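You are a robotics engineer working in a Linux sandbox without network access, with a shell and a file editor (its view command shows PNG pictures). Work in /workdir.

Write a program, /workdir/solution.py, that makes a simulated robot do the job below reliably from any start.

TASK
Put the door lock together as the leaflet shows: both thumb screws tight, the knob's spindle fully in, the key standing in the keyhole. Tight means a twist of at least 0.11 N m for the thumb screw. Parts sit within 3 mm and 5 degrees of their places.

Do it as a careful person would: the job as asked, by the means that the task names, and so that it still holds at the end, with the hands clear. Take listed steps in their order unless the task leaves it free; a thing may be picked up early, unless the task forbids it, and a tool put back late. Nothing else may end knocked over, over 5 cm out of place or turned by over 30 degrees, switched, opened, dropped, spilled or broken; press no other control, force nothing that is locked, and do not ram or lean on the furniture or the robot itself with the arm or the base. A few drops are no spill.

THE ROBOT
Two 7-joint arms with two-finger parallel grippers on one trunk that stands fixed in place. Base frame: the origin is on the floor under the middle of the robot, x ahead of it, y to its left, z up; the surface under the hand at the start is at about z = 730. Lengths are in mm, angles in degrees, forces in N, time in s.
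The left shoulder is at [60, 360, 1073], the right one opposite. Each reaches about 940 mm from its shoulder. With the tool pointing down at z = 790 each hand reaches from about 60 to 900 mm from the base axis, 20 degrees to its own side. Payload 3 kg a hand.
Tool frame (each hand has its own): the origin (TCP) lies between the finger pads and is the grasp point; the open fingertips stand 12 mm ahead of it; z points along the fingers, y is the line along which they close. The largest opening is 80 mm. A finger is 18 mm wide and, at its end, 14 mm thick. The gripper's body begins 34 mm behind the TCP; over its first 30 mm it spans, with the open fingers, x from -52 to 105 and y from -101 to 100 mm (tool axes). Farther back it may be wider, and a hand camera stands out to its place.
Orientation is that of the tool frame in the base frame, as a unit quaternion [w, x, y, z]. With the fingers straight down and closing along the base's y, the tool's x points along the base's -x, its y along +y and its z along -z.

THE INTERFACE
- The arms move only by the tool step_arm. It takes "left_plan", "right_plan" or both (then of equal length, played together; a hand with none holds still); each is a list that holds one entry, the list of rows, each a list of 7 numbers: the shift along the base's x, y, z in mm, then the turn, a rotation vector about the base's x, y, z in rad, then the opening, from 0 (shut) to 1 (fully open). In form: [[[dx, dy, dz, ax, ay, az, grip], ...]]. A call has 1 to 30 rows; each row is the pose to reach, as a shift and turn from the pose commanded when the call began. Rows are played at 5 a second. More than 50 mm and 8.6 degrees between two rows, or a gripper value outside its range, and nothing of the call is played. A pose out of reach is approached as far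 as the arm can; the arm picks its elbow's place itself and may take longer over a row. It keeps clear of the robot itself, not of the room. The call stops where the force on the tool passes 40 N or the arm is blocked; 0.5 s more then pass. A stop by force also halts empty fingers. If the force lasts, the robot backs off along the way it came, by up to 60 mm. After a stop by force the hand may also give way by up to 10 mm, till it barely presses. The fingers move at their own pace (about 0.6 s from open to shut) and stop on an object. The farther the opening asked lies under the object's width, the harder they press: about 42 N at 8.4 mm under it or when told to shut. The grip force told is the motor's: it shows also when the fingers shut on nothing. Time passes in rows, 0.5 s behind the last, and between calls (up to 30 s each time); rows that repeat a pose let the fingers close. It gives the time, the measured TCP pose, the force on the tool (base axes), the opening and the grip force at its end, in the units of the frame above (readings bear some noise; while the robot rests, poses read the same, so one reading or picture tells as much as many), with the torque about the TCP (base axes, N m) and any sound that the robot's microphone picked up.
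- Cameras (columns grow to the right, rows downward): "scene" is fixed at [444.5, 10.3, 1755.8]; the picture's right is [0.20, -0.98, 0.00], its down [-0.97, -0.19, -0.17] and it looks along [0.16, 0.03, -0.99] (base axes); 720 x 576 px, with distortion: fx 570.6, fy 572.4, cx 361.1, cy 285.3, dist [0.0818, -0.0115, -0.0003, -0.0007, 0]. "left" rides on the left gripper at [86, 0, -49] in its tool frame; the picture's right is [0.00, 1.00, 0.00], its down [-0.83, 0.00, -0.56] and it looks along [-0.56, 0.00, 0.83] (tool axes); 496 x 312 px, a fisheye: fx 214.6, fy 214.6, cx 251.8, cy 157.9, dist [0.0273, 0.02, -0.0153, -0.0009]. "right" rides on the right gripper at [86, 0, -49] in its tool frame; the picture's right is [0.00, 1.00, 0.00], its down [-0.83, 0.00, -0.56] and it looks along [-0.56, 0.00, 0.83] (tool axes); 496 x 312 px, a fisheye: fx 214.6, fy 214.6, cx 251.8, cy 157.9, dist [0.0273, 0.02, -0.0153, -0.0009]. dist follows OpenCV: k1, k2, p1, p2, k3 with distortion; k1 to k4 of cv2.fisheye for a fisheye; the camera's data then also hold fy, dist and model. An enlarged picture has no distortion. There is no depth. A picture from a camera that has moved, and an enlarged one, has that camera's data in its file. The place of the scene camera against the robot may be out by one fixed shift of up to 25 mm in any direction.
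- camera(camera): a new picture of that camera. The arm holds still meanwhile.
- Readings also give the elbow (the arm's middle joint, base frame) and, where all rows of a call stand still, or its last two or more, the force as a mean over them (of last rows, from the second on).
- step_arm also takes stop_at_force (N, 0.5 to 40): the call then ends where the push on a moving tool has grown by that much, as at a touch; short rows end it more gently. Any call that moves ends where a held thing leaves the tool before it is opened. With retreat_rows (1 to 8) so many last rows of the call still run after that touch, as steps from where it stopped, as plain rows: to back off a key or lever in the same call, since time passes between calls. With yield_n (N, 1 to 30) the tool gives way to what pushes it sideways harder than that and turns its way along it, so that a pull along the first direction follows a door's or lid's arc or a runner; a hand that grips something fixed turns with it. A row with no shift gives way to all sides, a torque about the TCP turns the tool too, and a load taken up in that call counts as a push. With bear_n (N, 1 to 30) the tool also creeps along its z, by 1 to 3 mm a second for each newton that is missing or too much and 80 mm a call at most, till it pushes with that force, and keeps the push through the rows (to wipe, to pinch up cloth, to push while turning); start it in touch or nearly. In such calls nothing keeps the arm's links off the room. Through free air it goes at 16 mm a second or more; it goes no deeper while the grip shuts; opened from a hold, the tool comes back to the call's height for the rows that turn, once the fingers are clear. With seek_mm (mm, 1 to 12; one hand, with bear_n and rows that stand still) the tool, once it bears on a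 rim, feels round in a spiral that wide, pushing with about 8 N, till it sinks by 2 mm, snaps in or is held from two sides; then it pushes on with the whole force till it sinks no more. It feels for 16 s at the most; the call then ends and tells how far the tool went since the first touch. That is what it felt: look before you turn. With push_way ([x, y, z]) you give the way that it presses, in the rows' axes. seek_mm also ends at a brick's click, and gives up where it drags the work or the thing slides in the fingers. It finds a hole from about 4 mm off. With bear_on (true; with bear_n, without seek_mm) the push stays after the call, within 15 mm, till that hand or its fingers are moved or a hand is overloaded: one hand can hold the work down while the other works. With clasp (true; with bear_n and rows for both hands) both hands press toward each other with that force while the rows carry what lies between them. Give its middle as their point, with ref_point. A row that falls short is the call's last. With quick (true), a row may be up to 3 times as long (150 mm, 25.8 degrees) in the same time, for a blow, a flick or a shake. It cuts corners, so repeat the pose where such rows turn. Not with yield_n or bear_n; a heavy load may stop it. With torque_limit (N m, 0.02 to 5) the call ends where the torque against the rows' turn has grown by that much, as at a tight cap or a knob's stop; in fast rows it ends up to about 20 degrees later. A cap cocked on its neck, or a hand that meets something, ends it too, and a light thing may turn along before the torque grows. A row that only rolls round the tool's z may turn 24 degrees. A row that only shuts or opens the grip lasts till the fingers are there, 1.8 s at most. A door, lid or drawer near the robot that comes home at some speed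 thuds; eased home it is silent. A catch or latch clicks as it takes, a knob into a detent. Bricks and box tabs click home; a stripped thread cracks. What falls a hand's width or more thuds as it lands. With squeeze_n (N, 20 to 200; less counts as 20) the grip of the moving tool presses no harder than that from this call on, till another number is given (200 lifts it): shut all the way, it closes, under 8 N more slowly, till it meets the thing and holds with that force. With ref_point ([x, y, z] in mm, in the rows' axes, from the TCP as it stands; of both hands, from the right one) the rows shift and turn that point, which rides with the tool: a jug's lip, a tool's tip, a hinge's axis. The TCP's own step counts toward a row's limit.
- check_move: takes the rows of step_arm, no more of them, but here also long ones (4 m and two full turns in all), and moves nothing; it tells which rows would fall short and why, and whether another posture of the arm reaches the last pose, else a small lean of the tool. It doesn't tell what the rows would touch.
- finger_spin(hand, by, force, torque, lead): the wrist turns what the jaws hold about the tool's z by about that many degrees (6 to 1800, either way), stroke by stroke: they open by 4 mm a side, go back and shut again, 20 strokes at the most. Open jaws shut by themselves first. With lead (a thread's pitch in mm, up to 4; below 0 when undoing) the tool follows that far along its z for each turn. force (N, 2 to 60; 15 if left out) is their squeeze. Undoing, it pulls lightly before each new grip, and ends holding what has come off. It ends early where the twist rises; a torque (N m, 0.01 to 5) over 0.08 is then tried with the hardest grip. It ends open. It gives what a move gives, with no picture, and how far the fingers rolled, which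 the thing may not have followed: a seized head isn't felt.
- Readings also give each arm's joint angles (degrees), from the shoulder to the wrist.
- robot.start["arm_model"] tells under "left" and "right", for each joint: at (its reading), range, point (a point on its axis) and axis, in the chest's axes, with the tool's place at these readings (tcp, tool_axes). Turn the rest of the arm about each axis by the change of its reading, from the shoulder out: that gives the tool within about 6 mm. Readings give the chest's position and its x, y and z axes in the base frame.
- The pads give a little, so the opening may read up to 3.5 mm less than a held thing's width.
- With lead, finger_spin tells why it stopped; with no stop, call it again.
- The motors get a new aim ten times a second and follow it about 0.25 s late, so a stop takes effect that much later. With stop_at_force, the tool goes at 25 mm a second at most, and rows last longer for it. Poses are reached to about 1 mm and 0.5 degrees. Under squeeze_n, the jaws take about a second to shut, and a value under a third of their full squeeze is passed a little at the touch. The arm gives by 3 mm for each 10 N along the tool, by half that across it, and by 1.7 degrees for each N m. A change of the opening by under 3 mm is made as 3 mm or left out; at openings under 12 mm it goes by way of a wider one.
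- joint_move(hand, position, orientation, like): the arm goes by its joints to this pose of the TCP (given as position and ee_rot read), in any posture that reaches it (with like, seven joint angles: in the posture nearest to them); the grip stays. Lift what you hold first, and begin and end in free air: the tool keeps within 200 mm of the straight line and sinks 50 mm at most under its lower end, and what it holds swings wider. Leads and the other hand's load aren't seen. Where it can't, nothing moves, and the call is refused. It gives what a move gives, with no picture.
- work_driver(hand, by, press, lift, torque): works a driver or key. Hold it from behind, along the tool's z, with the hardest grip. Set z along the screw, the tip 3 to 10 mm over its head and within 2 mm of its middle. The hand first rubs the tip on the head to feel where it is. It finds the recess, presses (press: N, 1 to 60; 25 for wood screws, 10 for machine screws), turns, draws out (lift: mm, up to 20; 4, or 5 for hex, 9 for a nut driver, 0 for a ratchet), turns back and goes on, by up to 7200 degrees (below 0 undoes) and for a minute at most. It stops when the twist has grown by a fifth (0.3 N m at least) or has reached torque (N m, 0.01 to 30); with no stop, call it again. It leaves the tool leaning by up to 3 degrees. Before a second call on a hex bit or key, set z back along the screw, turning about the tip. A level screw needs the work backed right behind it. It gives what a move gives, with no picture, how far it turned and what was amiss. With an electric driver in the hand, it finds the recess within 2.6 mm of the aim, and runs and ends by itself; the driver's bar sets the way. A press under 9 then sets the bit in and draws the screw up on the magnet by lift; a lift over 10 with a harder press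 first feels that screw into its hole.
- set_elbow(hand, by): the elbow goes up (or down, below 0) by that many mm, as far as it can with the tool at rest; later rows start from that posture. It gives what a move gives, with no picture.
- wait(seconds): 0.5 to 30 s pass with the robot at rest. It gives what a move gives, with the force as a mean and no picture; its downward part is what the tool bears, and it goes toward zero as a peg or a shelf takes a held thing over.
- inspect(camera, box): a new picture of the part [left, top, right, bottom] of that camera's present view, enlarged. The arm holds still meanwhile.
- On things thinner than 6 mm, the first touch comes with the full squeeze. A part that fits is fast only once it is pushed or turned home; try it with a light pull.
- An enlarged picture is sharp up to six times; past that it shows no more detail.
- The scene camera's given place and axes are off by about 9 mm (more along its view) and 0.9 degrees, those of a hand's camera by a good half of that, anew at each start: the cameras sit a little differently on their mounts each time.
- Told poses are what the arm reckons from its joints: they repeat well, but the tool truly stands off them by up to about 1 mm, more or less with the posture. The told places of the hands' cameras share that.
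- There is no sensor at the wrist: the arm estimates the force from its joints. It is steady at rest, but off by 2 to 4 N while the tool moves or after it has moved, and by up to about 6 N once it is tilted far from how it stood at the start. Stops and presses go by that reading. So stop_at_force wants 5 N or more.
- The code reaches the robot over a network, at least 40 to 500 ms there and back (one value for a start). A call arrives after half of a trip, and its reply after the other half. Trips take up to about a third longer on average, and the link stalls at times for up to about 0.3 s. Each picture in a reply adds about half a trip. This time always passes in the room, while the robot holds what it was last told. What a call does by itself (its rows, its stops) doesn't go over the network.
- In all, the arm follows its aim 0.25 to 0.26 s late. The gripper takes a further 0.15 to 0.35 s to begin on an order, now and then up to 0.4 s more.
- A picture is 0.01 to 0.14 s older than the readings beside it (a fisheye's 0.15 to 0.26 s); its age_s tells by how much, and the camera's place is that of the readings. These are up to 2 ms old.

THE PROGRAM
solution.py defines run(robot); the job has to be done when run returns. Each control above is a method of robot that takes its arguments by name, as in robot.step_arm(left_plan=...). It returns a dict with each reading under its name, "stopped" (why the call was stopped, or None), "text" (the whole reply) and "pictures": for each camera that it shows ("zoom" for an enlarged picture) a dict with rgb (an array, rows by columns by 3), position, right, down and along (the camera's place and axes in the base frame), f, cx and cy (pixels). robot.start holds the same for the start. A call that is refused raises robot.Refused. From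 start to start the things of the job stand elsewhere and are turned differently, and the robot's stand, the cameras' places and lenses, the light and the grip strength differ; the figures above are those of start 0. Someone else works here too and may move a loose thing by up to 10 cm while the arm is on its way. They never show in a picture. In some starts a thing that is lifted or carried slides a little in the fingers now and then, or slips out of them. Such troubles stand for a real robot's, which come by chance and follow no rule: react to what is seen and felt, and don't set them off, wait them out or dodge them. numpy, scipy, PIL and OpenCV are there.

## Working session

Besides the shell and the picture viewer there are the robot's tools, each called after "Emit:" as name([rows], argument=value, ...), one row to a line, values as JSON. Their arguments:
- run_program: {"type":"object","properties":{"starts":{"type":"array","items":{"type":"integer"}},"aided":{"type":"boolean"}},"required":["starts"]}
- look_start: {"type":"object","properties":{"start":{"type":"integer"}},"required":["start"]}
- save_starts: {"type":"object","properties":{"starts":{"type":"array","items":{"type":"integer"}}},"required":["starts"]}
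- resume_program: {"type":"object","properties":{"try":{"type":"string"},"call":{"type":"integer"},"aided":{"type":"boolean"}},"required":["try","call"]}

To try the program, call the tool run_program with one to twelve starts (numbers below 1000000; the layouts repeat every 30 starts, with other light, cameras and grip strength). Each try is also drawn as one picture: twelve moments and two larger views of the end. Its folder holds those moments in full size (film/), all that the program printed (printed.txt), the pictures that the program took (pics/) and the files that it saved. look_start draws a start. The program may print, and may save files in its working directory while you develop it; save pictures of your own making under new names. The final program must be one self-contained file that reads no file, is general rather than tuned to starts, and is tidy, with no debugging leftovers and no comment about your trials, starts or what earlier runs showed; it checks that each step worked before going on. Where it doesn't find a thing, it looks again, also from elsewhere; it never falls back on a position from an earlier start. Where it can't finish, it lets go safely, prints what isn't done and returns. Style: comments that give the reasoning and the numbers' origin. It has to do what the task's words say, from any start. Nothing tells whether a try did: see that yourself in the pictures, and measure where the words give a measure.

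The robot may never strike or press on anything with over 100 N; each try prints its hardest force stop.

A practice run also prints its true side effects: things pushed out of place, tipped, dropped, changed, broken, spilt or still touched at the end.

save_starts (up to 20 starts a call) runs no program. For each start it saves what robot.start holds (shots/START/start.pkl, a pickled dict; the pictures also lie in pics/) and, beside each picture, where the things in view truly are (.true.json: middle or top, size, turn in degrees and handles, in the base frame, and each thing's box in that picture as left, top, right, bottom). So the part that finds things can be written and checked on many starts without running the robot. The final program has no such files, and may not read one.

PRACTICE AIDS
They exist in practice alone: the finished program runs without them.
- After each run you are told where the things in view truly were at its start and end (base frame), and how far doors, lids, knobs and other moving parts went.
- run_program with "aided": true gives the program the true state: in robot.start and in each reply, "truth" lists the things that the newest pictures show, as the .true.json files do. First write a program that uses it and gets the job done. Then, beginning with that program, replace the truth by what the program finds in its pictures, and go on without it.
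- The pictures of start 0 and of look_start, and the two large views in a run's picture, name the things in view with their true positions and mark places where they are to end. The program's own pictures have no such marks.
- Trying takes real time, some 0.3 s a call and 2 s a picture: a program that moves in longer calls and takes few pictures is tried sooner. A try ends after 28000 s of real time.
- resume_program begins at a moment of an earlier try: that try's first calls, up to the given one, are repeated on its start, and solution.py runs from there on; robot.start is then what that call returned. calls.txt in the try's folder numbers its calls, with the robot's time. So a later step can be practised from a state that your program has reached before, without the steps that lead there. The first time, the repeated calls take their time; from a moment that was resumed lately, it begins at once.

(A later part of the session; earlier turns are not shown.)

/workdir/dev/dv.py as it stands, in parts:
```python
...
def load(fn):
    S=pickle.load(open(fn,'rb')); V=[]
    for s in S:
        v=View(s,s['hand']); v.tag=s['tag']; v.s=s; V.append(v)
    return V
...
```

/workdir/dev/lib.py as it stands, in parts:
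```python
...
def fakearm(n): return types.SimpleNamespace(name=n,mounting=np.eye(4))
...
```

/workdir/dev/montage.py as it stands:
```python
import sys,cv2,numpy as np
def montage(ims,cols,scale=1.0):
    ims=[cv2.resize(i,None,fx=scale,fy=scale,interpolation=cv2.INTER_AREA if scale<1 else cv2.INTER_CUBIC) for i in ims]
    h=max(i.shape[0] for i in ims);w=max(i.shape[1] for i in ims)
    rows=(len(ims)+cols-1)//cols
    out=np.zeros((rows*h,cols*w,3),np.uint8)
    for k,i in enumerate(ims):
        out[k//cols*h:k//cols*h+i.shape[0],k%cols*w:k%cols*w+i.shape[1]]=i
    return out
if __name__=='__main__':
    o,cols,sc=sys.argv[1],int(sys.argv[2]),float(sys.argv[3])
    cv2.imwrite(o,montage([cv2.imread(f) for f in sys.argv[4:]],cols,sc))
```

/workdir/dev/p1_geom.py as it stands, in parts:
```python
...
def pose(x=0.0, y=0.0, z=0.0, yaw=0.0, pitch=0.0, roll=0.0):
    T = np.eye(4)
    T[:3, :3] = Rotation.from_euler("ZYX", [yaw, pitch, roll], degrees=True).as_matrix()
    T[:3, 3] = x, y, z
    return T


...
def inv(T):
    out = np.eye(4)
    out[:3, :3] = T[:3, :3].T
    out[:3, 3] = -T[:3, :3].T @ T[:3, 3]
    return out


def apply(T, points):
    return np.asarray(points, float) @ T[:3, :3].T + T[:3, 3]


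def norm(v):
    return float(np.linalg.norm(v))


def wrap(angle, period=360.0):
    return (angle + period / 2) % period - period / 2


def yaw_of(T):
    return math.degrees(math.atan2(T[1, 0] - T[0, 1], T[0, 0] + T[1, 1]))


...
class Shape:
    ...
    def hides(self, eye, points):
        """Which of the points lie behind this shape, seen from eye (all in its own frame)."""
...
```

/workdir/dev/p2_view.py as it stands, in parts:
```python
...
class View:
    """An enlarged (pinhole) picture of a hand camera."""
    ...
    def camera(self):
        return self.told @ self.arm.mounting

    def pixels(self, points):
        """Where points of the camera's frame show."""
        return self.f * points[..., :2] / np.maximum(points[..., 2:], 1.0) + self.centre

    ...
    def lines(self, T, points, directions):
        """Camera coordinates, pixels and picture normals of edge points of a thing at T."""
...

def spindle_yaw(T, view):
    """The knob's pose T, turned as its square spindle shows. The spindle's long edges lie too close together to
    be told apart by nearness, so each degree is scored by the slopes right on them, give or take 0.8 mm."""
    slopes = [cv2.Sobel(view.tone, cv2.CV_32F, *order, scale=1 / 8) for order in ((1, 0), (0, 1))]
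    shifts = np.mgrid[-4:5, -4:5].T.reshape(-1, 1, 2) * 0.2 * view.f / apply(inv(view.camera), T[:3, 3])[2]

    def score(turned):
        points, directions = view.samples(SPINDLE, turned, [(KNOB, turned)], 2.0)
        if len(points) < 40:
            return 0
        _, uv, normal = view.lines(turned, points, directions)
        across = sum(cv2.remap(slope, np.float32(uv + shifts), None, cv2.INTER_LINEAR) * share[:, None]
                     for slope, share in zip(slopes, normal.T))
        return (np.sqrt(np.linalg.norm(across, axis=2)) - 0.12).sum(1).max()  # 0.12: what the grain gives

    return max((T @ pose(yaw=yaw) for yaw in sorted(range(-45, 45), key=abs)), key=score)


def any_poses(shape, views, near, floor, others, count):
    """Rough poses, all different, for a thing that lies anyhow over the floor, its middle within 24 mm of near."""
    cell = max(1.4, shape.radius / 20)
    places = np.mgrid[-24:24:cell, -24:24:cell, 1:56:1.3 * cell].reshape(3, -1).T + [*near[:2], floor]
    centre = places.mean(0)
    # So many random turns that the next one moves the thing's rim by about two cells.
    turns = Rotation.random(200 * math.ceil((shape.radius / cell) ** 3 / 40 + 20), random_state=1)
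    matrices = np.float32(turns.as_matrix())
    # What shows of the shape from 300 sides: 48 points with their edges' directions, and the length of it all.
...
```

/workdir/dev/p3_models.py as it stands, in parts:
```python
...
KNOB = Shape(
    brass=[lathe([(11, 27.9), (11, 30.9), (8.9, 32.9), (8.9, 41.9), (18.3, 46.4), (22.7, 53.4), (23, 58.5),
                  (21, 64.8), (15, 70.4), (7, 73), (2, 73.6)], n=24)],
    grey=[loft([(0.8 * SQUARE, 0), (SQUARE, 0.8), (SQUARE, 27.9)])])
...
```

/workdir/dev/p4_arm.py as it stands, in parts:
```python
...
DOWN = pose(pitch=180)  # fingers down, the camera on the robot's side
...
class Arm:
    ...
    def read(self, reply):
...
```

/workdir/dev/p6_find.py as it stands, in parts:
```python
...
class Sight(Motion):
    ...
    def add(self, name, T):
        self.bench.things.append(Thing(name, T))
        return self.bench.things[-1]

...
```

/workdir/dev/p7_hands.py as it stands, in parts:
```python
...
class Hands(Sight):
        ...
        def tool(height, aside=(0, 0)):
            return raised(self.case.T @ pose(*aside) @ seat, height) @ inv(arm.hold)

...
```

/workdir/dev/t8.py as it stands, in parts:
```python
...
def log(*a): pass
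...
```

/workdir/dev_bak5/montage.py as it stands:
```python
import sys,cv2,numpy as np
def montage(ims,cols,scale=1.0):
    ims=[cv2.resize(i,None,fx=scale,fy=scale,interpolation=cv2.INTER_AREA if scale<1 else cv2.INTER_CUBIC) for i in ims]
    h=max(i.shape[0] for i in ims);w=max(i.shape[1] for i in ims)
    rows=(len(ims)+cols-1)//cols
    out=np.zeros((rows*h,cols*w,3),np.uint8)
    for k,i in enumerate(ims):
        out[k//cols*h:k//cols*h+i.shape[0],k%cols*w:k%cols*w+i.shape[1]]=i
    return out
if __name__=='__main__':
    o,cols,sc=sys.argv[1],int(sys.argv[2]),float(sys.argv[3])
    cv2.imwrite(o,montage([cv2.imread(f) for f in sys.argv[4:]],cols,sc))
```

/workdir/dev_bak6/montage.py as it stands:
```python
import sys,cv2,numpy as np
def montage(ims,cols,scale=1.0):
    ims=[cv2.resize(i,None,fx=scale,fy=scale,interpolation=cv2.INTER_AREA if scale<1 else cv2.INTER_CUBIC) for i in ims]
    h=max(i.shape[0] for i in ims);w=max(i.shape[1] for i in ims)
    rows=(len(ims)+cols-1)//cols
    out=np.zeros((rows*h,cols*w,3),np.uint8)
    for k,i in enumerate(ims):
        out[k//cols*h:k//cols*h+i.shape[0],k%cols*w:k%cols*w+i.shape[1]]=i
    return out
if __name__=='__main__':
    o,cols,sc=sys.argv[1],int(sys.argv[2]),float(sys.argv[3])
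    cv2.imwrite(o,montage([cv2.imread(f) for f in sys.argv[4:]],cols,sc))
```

Emit:
run_program(starts=[0,2,14,22], aided=true)

```text
start 0: the program ran to its end; ended at 227 s after 162 calls; force stops 0; side effects: none; picture: runs/029_start0/film.png
truly, at the start (base frame, mm): lock case middle [726.0, 135.0, 742.0], turned -68.0 degrees; dead bolt middle [623.0, 333.0, 737.0], turned -72.0 degrees; latch bolt middle [714.0, 416.0, 737.0], turned 72.0 degrees; square-holed follower middle [616.0, 204.0, 739.0], turned 152.0 degrees; latch spring middle [756.0, -12.0, 737.0], turned 150.0 degrees; lock lever middle [829.0, 402.0, 751.0], turned -4.0 degrees; lock lever middle [825.0, 347.0, 751.0], turned -4.0 degrees; lock lever middle [822.0, 293.0, 751.0], turned -4.0 degrees; lock cover middle [792.0, -136.0, 755.0], turned 177.0 degrees; door knob middle [570.0, -193.0, 767.0], turned -126.0 degrees; iron key middle [649.0, -187.0, 774.0], turned -90.0 degrees; thumb screw middle [648.0, -97.0, 767.0], turned -90.0 degrees; thumb screw middle [648.0, -142.0, 767.0], turned -90.0 degrees; screw holder middle [649.0, -172.0, 748.0], turned -90.0 degrees; cover holder middle [775.0, -149.0, 739.0], turned -78.0 degrees; lever holder middle [829.0, 347.0, 740.0], turned -94.0 degrees
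truly, at the end (base frame, mm): lock case middle [726.0, 135.0, 742.0], turned -68.0 degrees; dead bolt middle [623.0, 333.0, 737.0], turned -72.0 degrees; latch bolt middle [714.0, 416.0, 737.0], turned 72.0 degrees; square-holed follower middle [616.0, 204.0, 739.0], turned 152.0 degrees; latch spring middle [756.0, -12.0, 737.0], turned 150.0 degrees; lock lever middle [829.0, 402.0, 751.0], turned -4.0 degrees; lock lever middle [825.0, 347.0, 751.0], turned -4.0 degrees; lock lever middle [822.0, 293.0, 751.0], turned -4.0 degrees; lock cover middle [792.0, -136.0, 755.0], turned 177.0 degrees; door knob middle [571.0, -193.0, 767.0], turned 5.0 degrees; iron key middle [649.0, -187.0, 774.0], turned -90.0 degrees; thumb screw middle [648.0, -97.0, 767.0], turned -90.0 degrees; thumb screw middle [648.0, -142.0, 767.0], turned -90.0 degrees

start 2: the program crashed; ended at 116 s after 84 calls; force stops 0; side effects: none; picture: runs/029_start2/film.png
truly, at the start (base frame, mm): lock case middle [660.0, 32.0, 742.0], turned -12.0 degrees; dead bolt middle [643.0, 430.0, 737.0], turned -90.0 degrees; latch bolt middle [692.0, 203.0, 737.0], turned -122.0 degrees; square-holed follower middle [602.0, 140.0, 739.0], turned 75.0 degrees; latch spring middle [811.0, -49.0, 737.0], turned -132.0 degrees; lock lever middle [806.0, 282.0, 751.0], turned 13.0 degrees; lock lever middle [818.0, 228.0, 751.0], turned 13.0 degrees; lock lever middle [830.0, 174.0, 751.0], turned 13.0 degrees; lock cover middle [791.0, -194.0, 755.0], turned -100.0 degrees; door knob middle [574.0, -149.0, 767.0], turned 9.0 degrees; iron key middle [660.0, -207.0, 774.0], turned -97.0 degrees; thumb screw middle [670.0, -118.0, 767.0], turned -97.0 degrees; thumb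 screw middle [665.0, -162.0, 767.0], turned -97.0 degrees; screw holder middle [662.0, -192.0, 748.0], turned -97.0 degrees; cover holder middle [814.0, -210.0, 739.0], turned -106.0 degrees; lever holder middle [821.0, 229.0, 740.0], turned -77.0 degrees
truly, at the end (base frame, mm): lock case middle [660.0, 32.0, 742.0], turned -12.0 degrees; dead bolt middle [643.0, 430.0, 737.0], turned -90.0 degrees; latch bolt middle [692.0, 203.0, 737.0], turned -122.0 degrees; square-holed follower middle [602.0, 140.0, 739.0], turned 75.0 degrees; latch spring middle [811.0, -49.0, 737.0], turned -132.0 degrees; lock lever middle [806.0, 282.0, 751.0], turned 13.0 degrees; lock lever middle [818.0, 228.0, 751.0], turned 13.0 degrees; lock lever middle [830.0, 174.0, 751.0], turned 13.0 degrees; lock cover middle [791.0, -194.0, 755.0], turned -100.0 degrees; door knob middle [555.0, -135.0, 745.0], turned 79.0 degrees; iron key middle [660.0, -207.0, 774.0], turned -97.0 degrees; thumb screw middle [670.0, -118.0, 767.0], turned -97.0 degrees; thumb screw middle [665.0, -162.0, 767.0], turned -97.0 degrees; screw holder middle [662.0, -192.0, 748.0], turned -97.0 degrees; cover holder middle [814.0, -210.0, 739.0], turned -106.0 degrees
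Traceback (most recent call last):
  File "solution.py", line 2243, in run
    job.set_down(move)
    ~~~~~~~~~~~~^^^^^^
  File "solution.py", line 2179, in g
    r = f(s, *a, **k)
  File "solution.py", line 1817, in set_down
    self.travel(arm, raised(move.goal, 20) @ inv(arm.hold))
    ~~~~~~~~~~~^^^^^^^^^^^^^^^^^^^^^^^^^^^^^^^^^^^^^^^^^^^^
  File "solution.py", line 1427, in travel
    arm.follow(arm.line(way[0], step=30) + way[1:-1:2] + [way[-1], *arm.between(way[-1], goal, 30), goal])
    ~~~~~~~~~~^^^^^^^^^^^^^^^^^^^^^^^^^^^^^^^^^^^^^^^^^^^^^^^^^^^^^^^^^^^^^^^^^^^^^^^^^^^^^^^^^^^^^^^^^^^^
  File "solution.py", line 893, in follow
    raise Trouble(f"the {self.name} hand did not get where it was sent ({stopped})")
<run_path>.Trouble: the right hand did not get where it was sent (stopped in row 13 (right hand): the held thing left the tool; the commanded pose is now the measured one)

start 14: the program ran to its end; ended at 234 s after 163 calls; force stops 0; side effects: none; picture: runs/029_start14/film.png
truly, at the start (base frame, mm): lock case middle [688.0, 19.0, 742.0], turned 4.0 degrees; dead bolt middle [605.0, 130.0, 737.0], turned 7.0 degrees; latch bolt middle [784.0, -137.0, 737.0], turned -112.0 degrees; square-holed follower middle [608.0, -87.0, 739.0], turned -180.0 degrees; latch spring middle [564.0, -96.0, 737.0], turned 86.0 degrees; lock lever middle [832.0, 264.0, 751.0], turned -15.0 degrees; lock lever middle [818.0, 211.0, 751.0], turned -15.0 degrees; lock lever middle [804.0, 158.0, 751.0], turned -15.0 degrees; lock cover middle [769.0, -346.0, 755.0], turned -80.0 degrees; door knob middle [611.0, -486.0, 767.0], turned 24.0 degrees; iron key middle [639.0, -343.0, 774.0], turned -87.0 degrees; thumb screw middle [634.0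, -253.0, 767.0], turned -87.0 degrees; thumb screw middle [636.0, -298.0, 767.0], turned -87.0 degrees; screw holder middle [638.0, -328.0, 748.0], turned -87.0 degrees; cover holder middle [789.0, -312.0, 739.0], turned -113.0 degrees; lever holder middle [821.0, 210.0, 740.0], turned -105.0 degrees
truly, at the end (base frame, mm): lock case middle [688.0, 19.0, 742.0], turned 4.0 degrees; dead bolt middle [605.0, 130.0, 737.0], turned 7.0 degrees; latch bolt middle [784.0, -137.0, 737.0], turned -112.0 degrees; square-holed follower middle [608.0, -87.0, 739.0], turned -180.0 degrees; latch spring middle [564.0, -96.0, 737.0], turned 86.0 degrees; lock lever middle [832.0, 264.0, 751.0], turned -15.0 degrees; lock lever middle [818.0, 211.0, 751.0], turned -15.0 degrees; lock lever middle [804.0, 158.0, 751.0], turned -15.0 degrees; lock cover middle [769.0, -346.0, 755.0], turned -80.0 degrees; door knob middle [610.0, -486.0, 767.0], turned 156.0 degrees; iron key middle [639.0, -343.0, 774.0], turned -87.0 degrees; thumb screw middle [634.0, -253.0, 767.0], turned -87.0 degrees; thumb screw middle [636.0, -298.0, 767.0], turned -87.0 degrees; screw holder middle [638.0, -328.0, 748.0], turned -87.0 degrees

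start 22: the program crashed; ended at 36 s after 21 calls; force stops 0; side effects: none; picture: runs/029_start22/film.png
truly, at the start (base frame, mm): lock case middle [716.0, -83.0, 742.0], turned -69.0 degrees; dead bolt middle [579.0, -27.0, 737.0], turned -81.0 degrees; latch bolt middle [631.0, 125.0, 737.0], turned -31.0 degrees; square-holed follower middle [570.0, -128.0, 739.0], turned -150.0 degrees; latch spring middle [851.0, -248.0, 737.0], turned -64.0 degrees; lock lever middle [783.0, 225.0, 751.0], turned -5.0 degrees; lock lever middle [779.0, 170.0, 751.0], turned -5.0 degrees; lock lever middle [774.0, 115.0, 751.0], turned -5.0 degrees; lock cover middle [779.0, -333.0, 755.0], turned 163.0 degrees; door knob middle [547.0, -311.0, 767.0], turned -161.0 degrees; iron key middle [637.0, -375.0, 774.0], turned -88.0 degrees; thumb screw middle [634.0, -285.0, 767.0], turned -88.0 degrees; thumb screw middle [636.0, -330.0, 767.0], turned -88.0 degrees; screw holder middle [637.0, -360.0, 748.0], turned -88.0 degrees; cover holder middle [767.0, -291.0, 739.0], turned -94.0 degrees; lever holder middle [782.0, 170.0, 740.0], turned -95.0 degrees
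truly, at the end (base frame, mm): lock case middle [716.0, -83.0, 742.0], turned -69.0 degrees; dead bolt middle [579.0, -27.0, 737.0], turned -81.0 degrees; latch bolt middle [631.0, 125.0, 737.0], turned -31.0 degrees; square-holed follower middle [570.0, -128.0, 739.0], turned -150.0 degrees; latch spring middle [851.0, -248.0, 737.0], turned -64.0 degrees; lock lever middle [783.0, 225.0, 751.0], turned -5.0 degrees; lock lever middle [779.0, 170.0, 751.0], turned -5.0 degrees; lock lever middle [774.0, 115.0, 751.0], turned -5.0 degrees; lock cover middle [779.0, -333.0, 755.0], turned 163.0 degrees; door knob middle [545.0, -256.0, 745.0], turned -179.0 degrees; iron key middle [637.0, -375.0, 774.0], turned -88.0 degrees; thumb screw middle [634.0, -285.0, 767.0], turned -88.0 degrees; thumb screw middle [636.0, -330.0, 767.0], turned -88.0 degrees; screw holder middle [637.0, -360.0, 748.0], turned -88.0 degrees; cover holder middle [767.0, -291.0, 739.0], turned -94.0 degrees
Traceback (most recent call last):
  File "solution.py", line 2238, in run
    job.take(knob, move); shot((k, 0))
    ~~~~~~~~^^^^^^^^^^^^
  File "solution.py", line 2179, in g
    r = f(s, *a, **k)
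  File "solution.py", line 1787, in take
    self.reach_around(thing, move)
    ~~~~~~~~~~~~~~~~~^^^^^^^^^^^^^
  File "solution.py", line 1777, in reach_around
    raise Trouble(f"the {thing.name} is not where it was")
<run_path>.Trouble: the knob is not where it was
```

```bash
cd /workdir && cat > dev/t21.py <<'EOF'
exec(open('/workdir/dev/lib.py').read())
D=[]
for n in (0,2,14):
    for d in pickle.load(open(f'runs/029_start{n}/data.pkl','rb')):
        arm=fakearm('r'); arm.mounting=d['mounting']; c=d['told']
        v=View(dict(rgb=d['rgb'],f=d['f'],cx=d['centre'][0],cy=d['centre'][1],right=c[:3,0],down=c[:3,1],along=c[:3,2],position=c[:3,3]),arm)
        D.append((n,d['tag'],v,v.tool@d['hold'],d['truth'][0]['yaw'] if d['truth'] else None))
if __name__=='__main__':
    ims=[]
    for n,tag,v,T,yaw in D[:18:1]:
        uv=v.pixels(apply(inv(v.camera)@T,[0,0,6.])).astype(int)
        ims.append(cv2.resize(v.rgb[max(0,uv[1]-80):uv[1]+80,uv[0]-80:uv[0]+80,::-1],(240,240),interpolation=cv2.INTER_CUBIC))
    cv2.imwrite('out/sp.png',np.hstack([np.vstack(ims[i:i+3]) for i in range(0,18,3)]))
    for n,tag,v,T,yaw in D:
        print(n,tag,yaw,round(v.f),round(wrap(yaw-yaw_of(v.tool@DOWN),90)),round(wrap(yaw_of(spindle_yaw(T,v))-yaw,90),1))
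EOF
python3 dev/t21.py | paste - - -
```

```text
0 (0, 0) -126.0 1299 30 -0.0	0 (0, 1) -126.0 1299 30 5.1	0 (0, 2) -126.0 1299 30 0.0
0 (1, 0) -105.0 1299 44 0.5	0 (1, 1) -105.0 1299 44 3.5	0 (1, 2) -105.0 1299 44 3.5
0 (2, 0) -83.0 1299 45 0.5	0 (2, 1) -83.0 1281 45 -4.5	0 (2, 2) -83.0 1281 45 3.5
0 (3, 0) -60.0 1281 45 -0.3	0 (3, 1) -60.0 1281 45 -4.3	0 (3, 2) -60.0 1281 45 -4.4
0 (4, 0) -39.0 1299 30 2.0	0 (4, 1) -39.0 1285 29 7.0	0 (4, 2) -39.0 1301 29 -0.0
0 (5, 0) -17.0 1285 14 -0.5	0 (5, 1) -17.0 1285 14 -17.5	0 (5, 2) -17.0 1287 14 -0.6
2 (0, 0) 9.0 1299 0 4.2	2 (0, 1) 9.0 1299 0 4.3	2 (0, 2) 9.0 1299 0 4.3
2 (1, 0) 31.0 1305 -16 0.5	2 (1, 1) 32.0 1309 -15 -0.8	2 (1, 2) 32.0 1309 -15 1.1
2 (2, 0) 54.0 1305 -29 -2.0	2 (2, 1) 54.0 1305 -29 -3.1	2 (2, 2) 54.0 1305 -29 -0.1
14 (0, 0) 24.0 1289 0 3.9	14 (0, 1) 24.0 1289 0 3.8	14 (0, 2) 24.0 1289 0 3.8
14 (1, 0) 46.0 1299 -15 1.2	14 (1, 1) 46.0 1299 -15 -0.9	14 (1, 2) 46.0 1299 -15 2.1
14 (2, 0) 68.0 1287 -30 -2.9	14 (2, 1) 68.0 1301 -31 -1.6	14 (2, 2) 68.0 1287 -30 -1.2
14 (3, 0) 90.0 1299 -45 -3.2	14 (3, 1) 90.0 1299 -45 5.8	14 (3, 2) 90.0 1289 -45 3.8
14 (4, 0) 112.0 1299 30 0.9	14 (4, 1) 112.0 1299 30 -0.1	14 (4, 2) 112.0 1299 30 1.1
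14 (5, 0) 134.0 1283 30 0.6	14 (5, 1) 134.0 1283 30 0.6	14 (5, 2) 134.0 1283 30 3.6
```

View /workdir/out/sp.png

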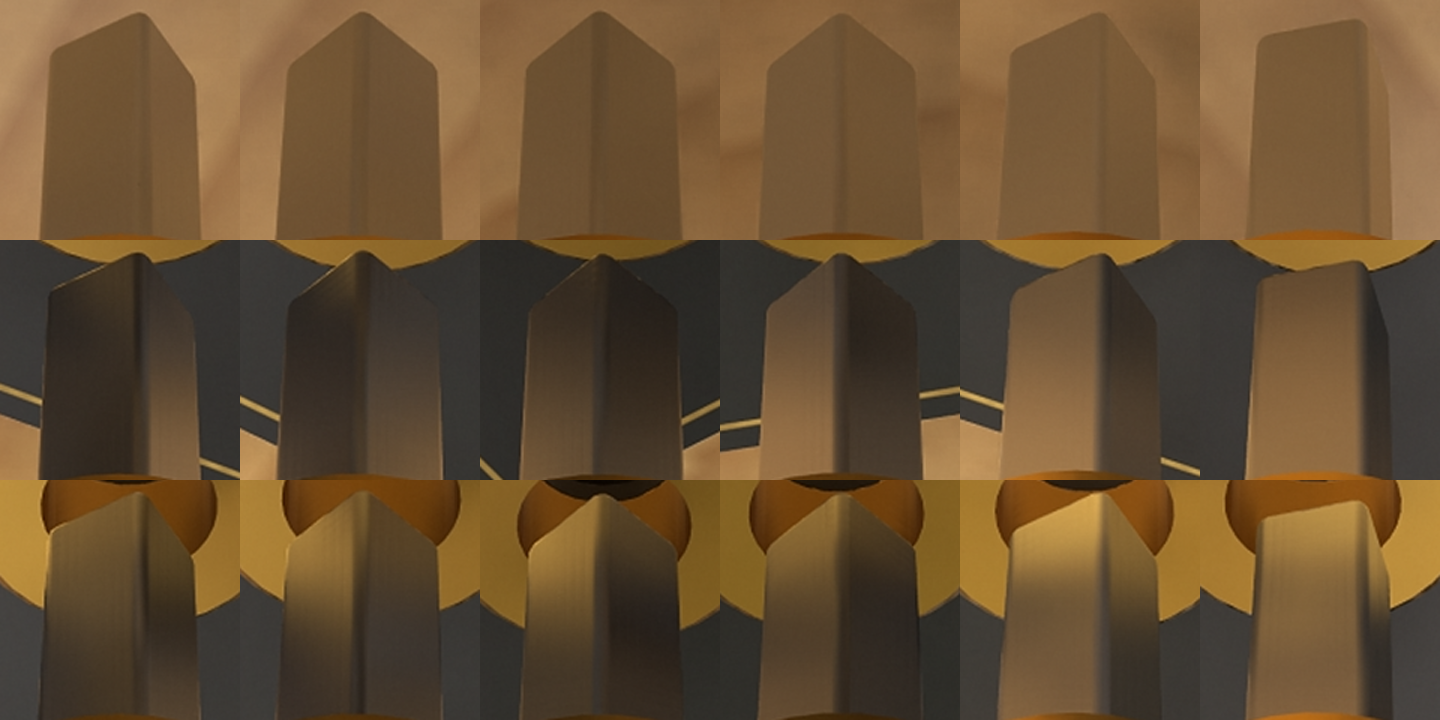

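```bash
cd /workdir && cat > dev/t22.py <<'EOF'
__name__='x'; exec(open('/workdir/dev/t21.py').read())
def scores(T,view,mode,half=2.9):
    eye=apply(inv(T),view.camera[:3,3]); out=[]
    t=np.linspace(-half,half,30)
    for yaw in np.arange(-45,45,0.5):
        total=0
        for side in range(0,360,90):
            face=pose(yaw=yaw+side)
            if apply(inv(face),eye)[0]>4:
                seen,uv,normal=view.lines(T@face,np.c_[np.full(30,3.9),t,np.full(30,0.2)],np.tile([0,1.,0],(30,1)))
                grid=uv+np.arange(-12,12,0.25)[:,None,None]*normal
                prof=cv2.remap(view.tone,np.float32(grid),None,cv2.INTER_CUBIC)
                sl=prof[4:]-prof[:-4]
                if mode==0: v=np.linalg.norm(sl.mean(1),axis=1).max()
                elif mode==1: v=np.linalg.norm(sl,axis=2).mean(1).max()
                elif mode==2: v=np.sqrt(np.linalg.norm(sl,axis=2)).mean(1).max()
                elif mode==3: v=np.sqrt(np.linalg.norm(sl.mean(1),axis=1).max())
                total+=v*norm(uv[-1]-uv[0])*(1)
        out.append(total)
    return np.array(out)
def scores2(T,view,mode,half=2.9):
    # only the two faces nearest the camera; weights fixed
    eye=apply(inv(T),view.camera[:3,3]); out=[]; az=math.degrees(math.atan2(eye[1],eye[0]))
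    t=np.linspace(-half,half,30); A=np.arange(-90,90,0.5)
    for a in A:
        seen,uv,normal=view.lines(T@pose(yaw=az+a),np.c_[np.full(30,3.9),t,np.full(30,0.2)],np.tile([0,1.,0],(30,1)))
        prof=cv2.remap(view.tone,np.float32(uv+np.arange(-12,12,0.25)[:,None,None]*normal),None,cv2.INTER_CUBIC)
        sl=prof[4:]-prof[:-4]
        if mode==0: v=np.linalg.norm(sl.mean(1),axis=1).max()
        elif mode==1: v=np.linalg.norm(sl,axis=2).mean(1).max()
        elif mode==2: v=np.sqrt(np.linalg.norm(sl,axis=2)).mean(1).max()
        elif mode==3: v=np.sqrt(np.linalg.norm(sl.mean(1),axis=1).max())
        out.append(v*np.clip((75-abs(a))/15,0,1))
    out=np.array(out); return az+A[:180][(out[:180]+out[180:]).argmax()]
for mode in range(4):
    E=np.array([wrap(yaw_of(T@pose(yaw=np.arange(-45,45,0.5)[scores(T,v,mode).argmax()]))-yaw,90) for n,tag,v,T,yaw in D]).reshape(-1,3)
    print(mode); print(E.T.round(1))
    E=np.array([wrap(yaw_of(T@pose(yaw=scores2(T,v,mode)))-yaw,90) for n,tag,v,T,yaw in D]).reshape(-1,3)
    print(E.T.round(1))
EOF
python3 dev/t22.py
```

```text
0
[[ -0.    0.5   0.5  -0.3   0.5  -0.   -1.8  -0.5   1.   -2.1   0.7   0.1   0.3   0.4   0.6]
 [  1.1   0.    1.5   1.2   0.   -0.5  -1.7   1.2  27.4   3.8   2.1  -0.1   1.3   0.4   1.6]
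 [ -1.   -1.    0.5  -0.9   1.    0.4  -1.7   0.1   0.9  -2.2   0.1  -0.2   0.3 -32.4 -39.9]]
[[-0.1  0.6  0.5 -0.3  0.7 -0.   0.9 -1.5  0.3 -0.6  0.2  0.4  0.4  0.6  0.4]
 [ 0.9  0.6  1.1  1.2  0.3 -4.5 -0.6 -0.4 28.4 -0.3  2.6 -0.3  0.8  0.6  1.4]
 [-0.6 -0.4  0.2 -0.7  0.8  1.  -0.  -0.3  0.4 10.2 -0.5  0.2  0.3  0.5  0.5]]
1
[[ -0.    0.5   0.5  -0.3   0.5  -0.   -1.8  -0.5   1.   -2.1   0.7   0.1   0.3   0.4   0.6]
 [  0.6   0.    1.5  -0.3   1.5   0.5  -1.7   0.7  27.4   3.8   1.1  -0.6   0.8   0.4   1.6]
 [ -1.   -1.    0.5  -0.9   1.    0.4  -1.7   1.1   1.4   8.8   0.1  -0.2   0.3 -32.9   0.6]]
[[-0.1  0.6  0.5 -0.3  0.7 -0.   0.9 -1.5  0.3 -0.6  0.2  0.4  0.4  0.6  0.4]
 [ 0.9  0.1  1.1 -0.3  1.3 -0.5 -0.6 -0.4 28.4 -0.3  2.6 -0.3  0.8  0.6  1.4]
 [-0.6 -0.4  0.2 -0.7  0.8  1.  -0.  -0.3  0.4 10.2 -0.5  0.2  0.3  0.5  1. ]]
2
[[-0.   0.5  0.5 -0.3  0.5  0.5 -1.8 -0.5  1.  -2.1  0.7  0.1  0.3  0.4  0.6]
 [ 0.6  0.   1.5 -0.3  1.5  0.5 -1.7  0.7 32.9  3.8  1.1 -0.6  0.8 -0.1  1.6]
 [-1.  -0.5  0.5 -0.9  1.   0.4 -1.7  1.1  0.9 -2.2 -0.4 -0.2  0.3  0.6  0.6]]
[[ -0.1   0.6   0.5  -0.3   0.7  -0.    0.4 -13.5   0.3  34.4  -1.3   0.4   0.4   0.6   0.4]
 [  0.4  -0.4   1.1  -0.3   1.3   3.   -0.6  -1.9  -0.1  -0.3  -1.9  -0.3   0.8   0.6   1.4]
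 [ -0.6  -0.4   0.2  -0.7   0.8   2.  -33.  -13.3   0.4  10.7  -2.   -0.3   0.3   0.5   1. ]]
3
[[ -0.    0.5   0.5  -0.3   0.5   0.5  -1.8  -0.5   1.   -2.1   0.7   0.1   0.3   0.4   0.6]
 [  2.1   1.    1.5   1.2   0.   -2.5  -1.7   1.2  32.9   3.8   1.6  -0.1   0.8   0.4   1.6]
 [ -1.   -0.5   0.5  -0.9   1.    0.4  -1.7   0.1   0.4  -2.2   0.6  -0.2   0.3 -32.4 -38.9]]
[[ -0.1   0.6   0.5  -0.3   0.7  -0.    0.9 -12.    0.3  33.4  -0.8   0.4   0.4   0.6   0.4]
 [  1.4   1.1   1.1   1.2  -0.2  27.   -0.6  -1.4   0.4 -32.3 -14.4  -0.3   0.8   0.6   1.4]
 [ -0.6  -0.4   0.7  -0.7   0.8   2.5 -33.  -12.8   0.4  41.7  -2.    0.2   0.3   0.5   0.5]]
```

```bash
cd /workdir && python3 - <<'EOF'
s=open('dev/p2_view.py').read()
a=s.index('def spindle_yaw'); b=s.index('def any_poses')
s=s[:a]+'''def spindle_votes(T, view):
    """The knob at T, turned to face the camera; and for each half degree from there up to 90, how well the picture
    shows the end edges of its square spindle. Their slopes tell the yaw; the long edges are too rounded for that."""
    eye = apply(inv(T), view.camera[:3, 3])
    T = T @ pose(yaw=math.degrees(math.atan2(eye[1], eye[0])))
    edge, scores = np.linspace((3.9, -2.9, 0.2), (3.9, 2.9, 0.2), 30), []
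    if KNOB.hides(apply(inv(T), view.camera[:3, 3]), edge + (1.5, 0, 0)).any():
        return T, np.zeros(180)
    for yaw in np.arange(-90, 90, 0.5):
        seen, uv, normal = view.lines(T @ pose(yaw=yaw), edge, np.tile([0, 1, 0], (30, 1)))
        offsets = np.arange(-1.4, 1.4, 0.03)[:, None, None] * view.f / seen[0, 2]
        profile = cv2.remap(view.tone, np.float32(uv + offsets * normal), None, cv2.INTER_CUBIC)
        # An edge that is seen nearly end on tells nothing.
        scores.append(np.linalg.norm(profile[4:] - profile[:-4], axis=2).mean(1).max() * np.clip((75 - abs(yaw)) / 15, 0, 1))
    return T, np.log(np.add(scores[:180], scores[180:]) + 1e-6)


'''+s[b:]
open('dev/p2_view.py','w').write(s)
EOF
cat > dev/t22.py <<'EOF'
__name__='x'; exec(open('/workdir/dev/t21.py').read())
R=[]
for i in range(0,len(D),3):
    C=[spindle_votes(T,v) for n,tag,v,T,yaw in D[i:i+3]]; yaw=D[i+2][4]
    R.append([wrap(yaw_of(C[2][0]@pose(yaw=sum(C[k][1] for k in ks).argmax()/2))-yaw,90) for ks in ((0,),(1,),(2,),(0,1),(1,2),(0,1,2))])
print(np.array(R).T.round(1))
EOF
python3 dev/t22.py; python3 dev/t8.py 15 24
```

```text
[[-0.1  0.6  0.7 -0.2  0.8 -0.5  0.5 -1.3  0.4 -0.3 -0.5  0.2  0.3  0.5  0.5]
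 [ 0.9  0.1  1.2 -0.2  1.3 -0.5 -0.5 -0.3 28.4 -0.3  2.  -0.8  1.3  0.5  1.5]
 [-0.6 -0.4  0.7 -0.7  0.8  1.  -0.  -0.3  0.4  9.7 -0.5  0.2  0.3  0.5  0.5]
 [ 0.4  0.1  0.7 -0.2  0.8 -0.5 -0.  -0.8  0.4 -0.3  1.5 -0.3  0.3  0.5  1. ]
 [ 0.4 -0.4  0.7 -0.2  0.8 -0.5 -0.  -0.3  0.4 -0.3 -0.  -0.8  0.3  0.5  1.5]
 [-0.1  0.1  0.7 -0.2  0.8 -0.5 -0.  -0.8  0.4 -0.3 -0.   0.2  0.3  0.5  1. ]]
15 deadL2>(636,268) casR2>(660,60) deadL4 levL10 levL8 levL8 latcL7>(696,178) latcL4 folL2 sprL4 covR0 scrL0 scrL0 knoR4 keyL0 [11s]
24 casL0>(684,15) deadL2 levL2 levL2 levL2 latcL4 folL2 sprR10>(698,-170) sprR4 covR0 scrR0 scrR0 knoR5 keyR0 [6s]
```

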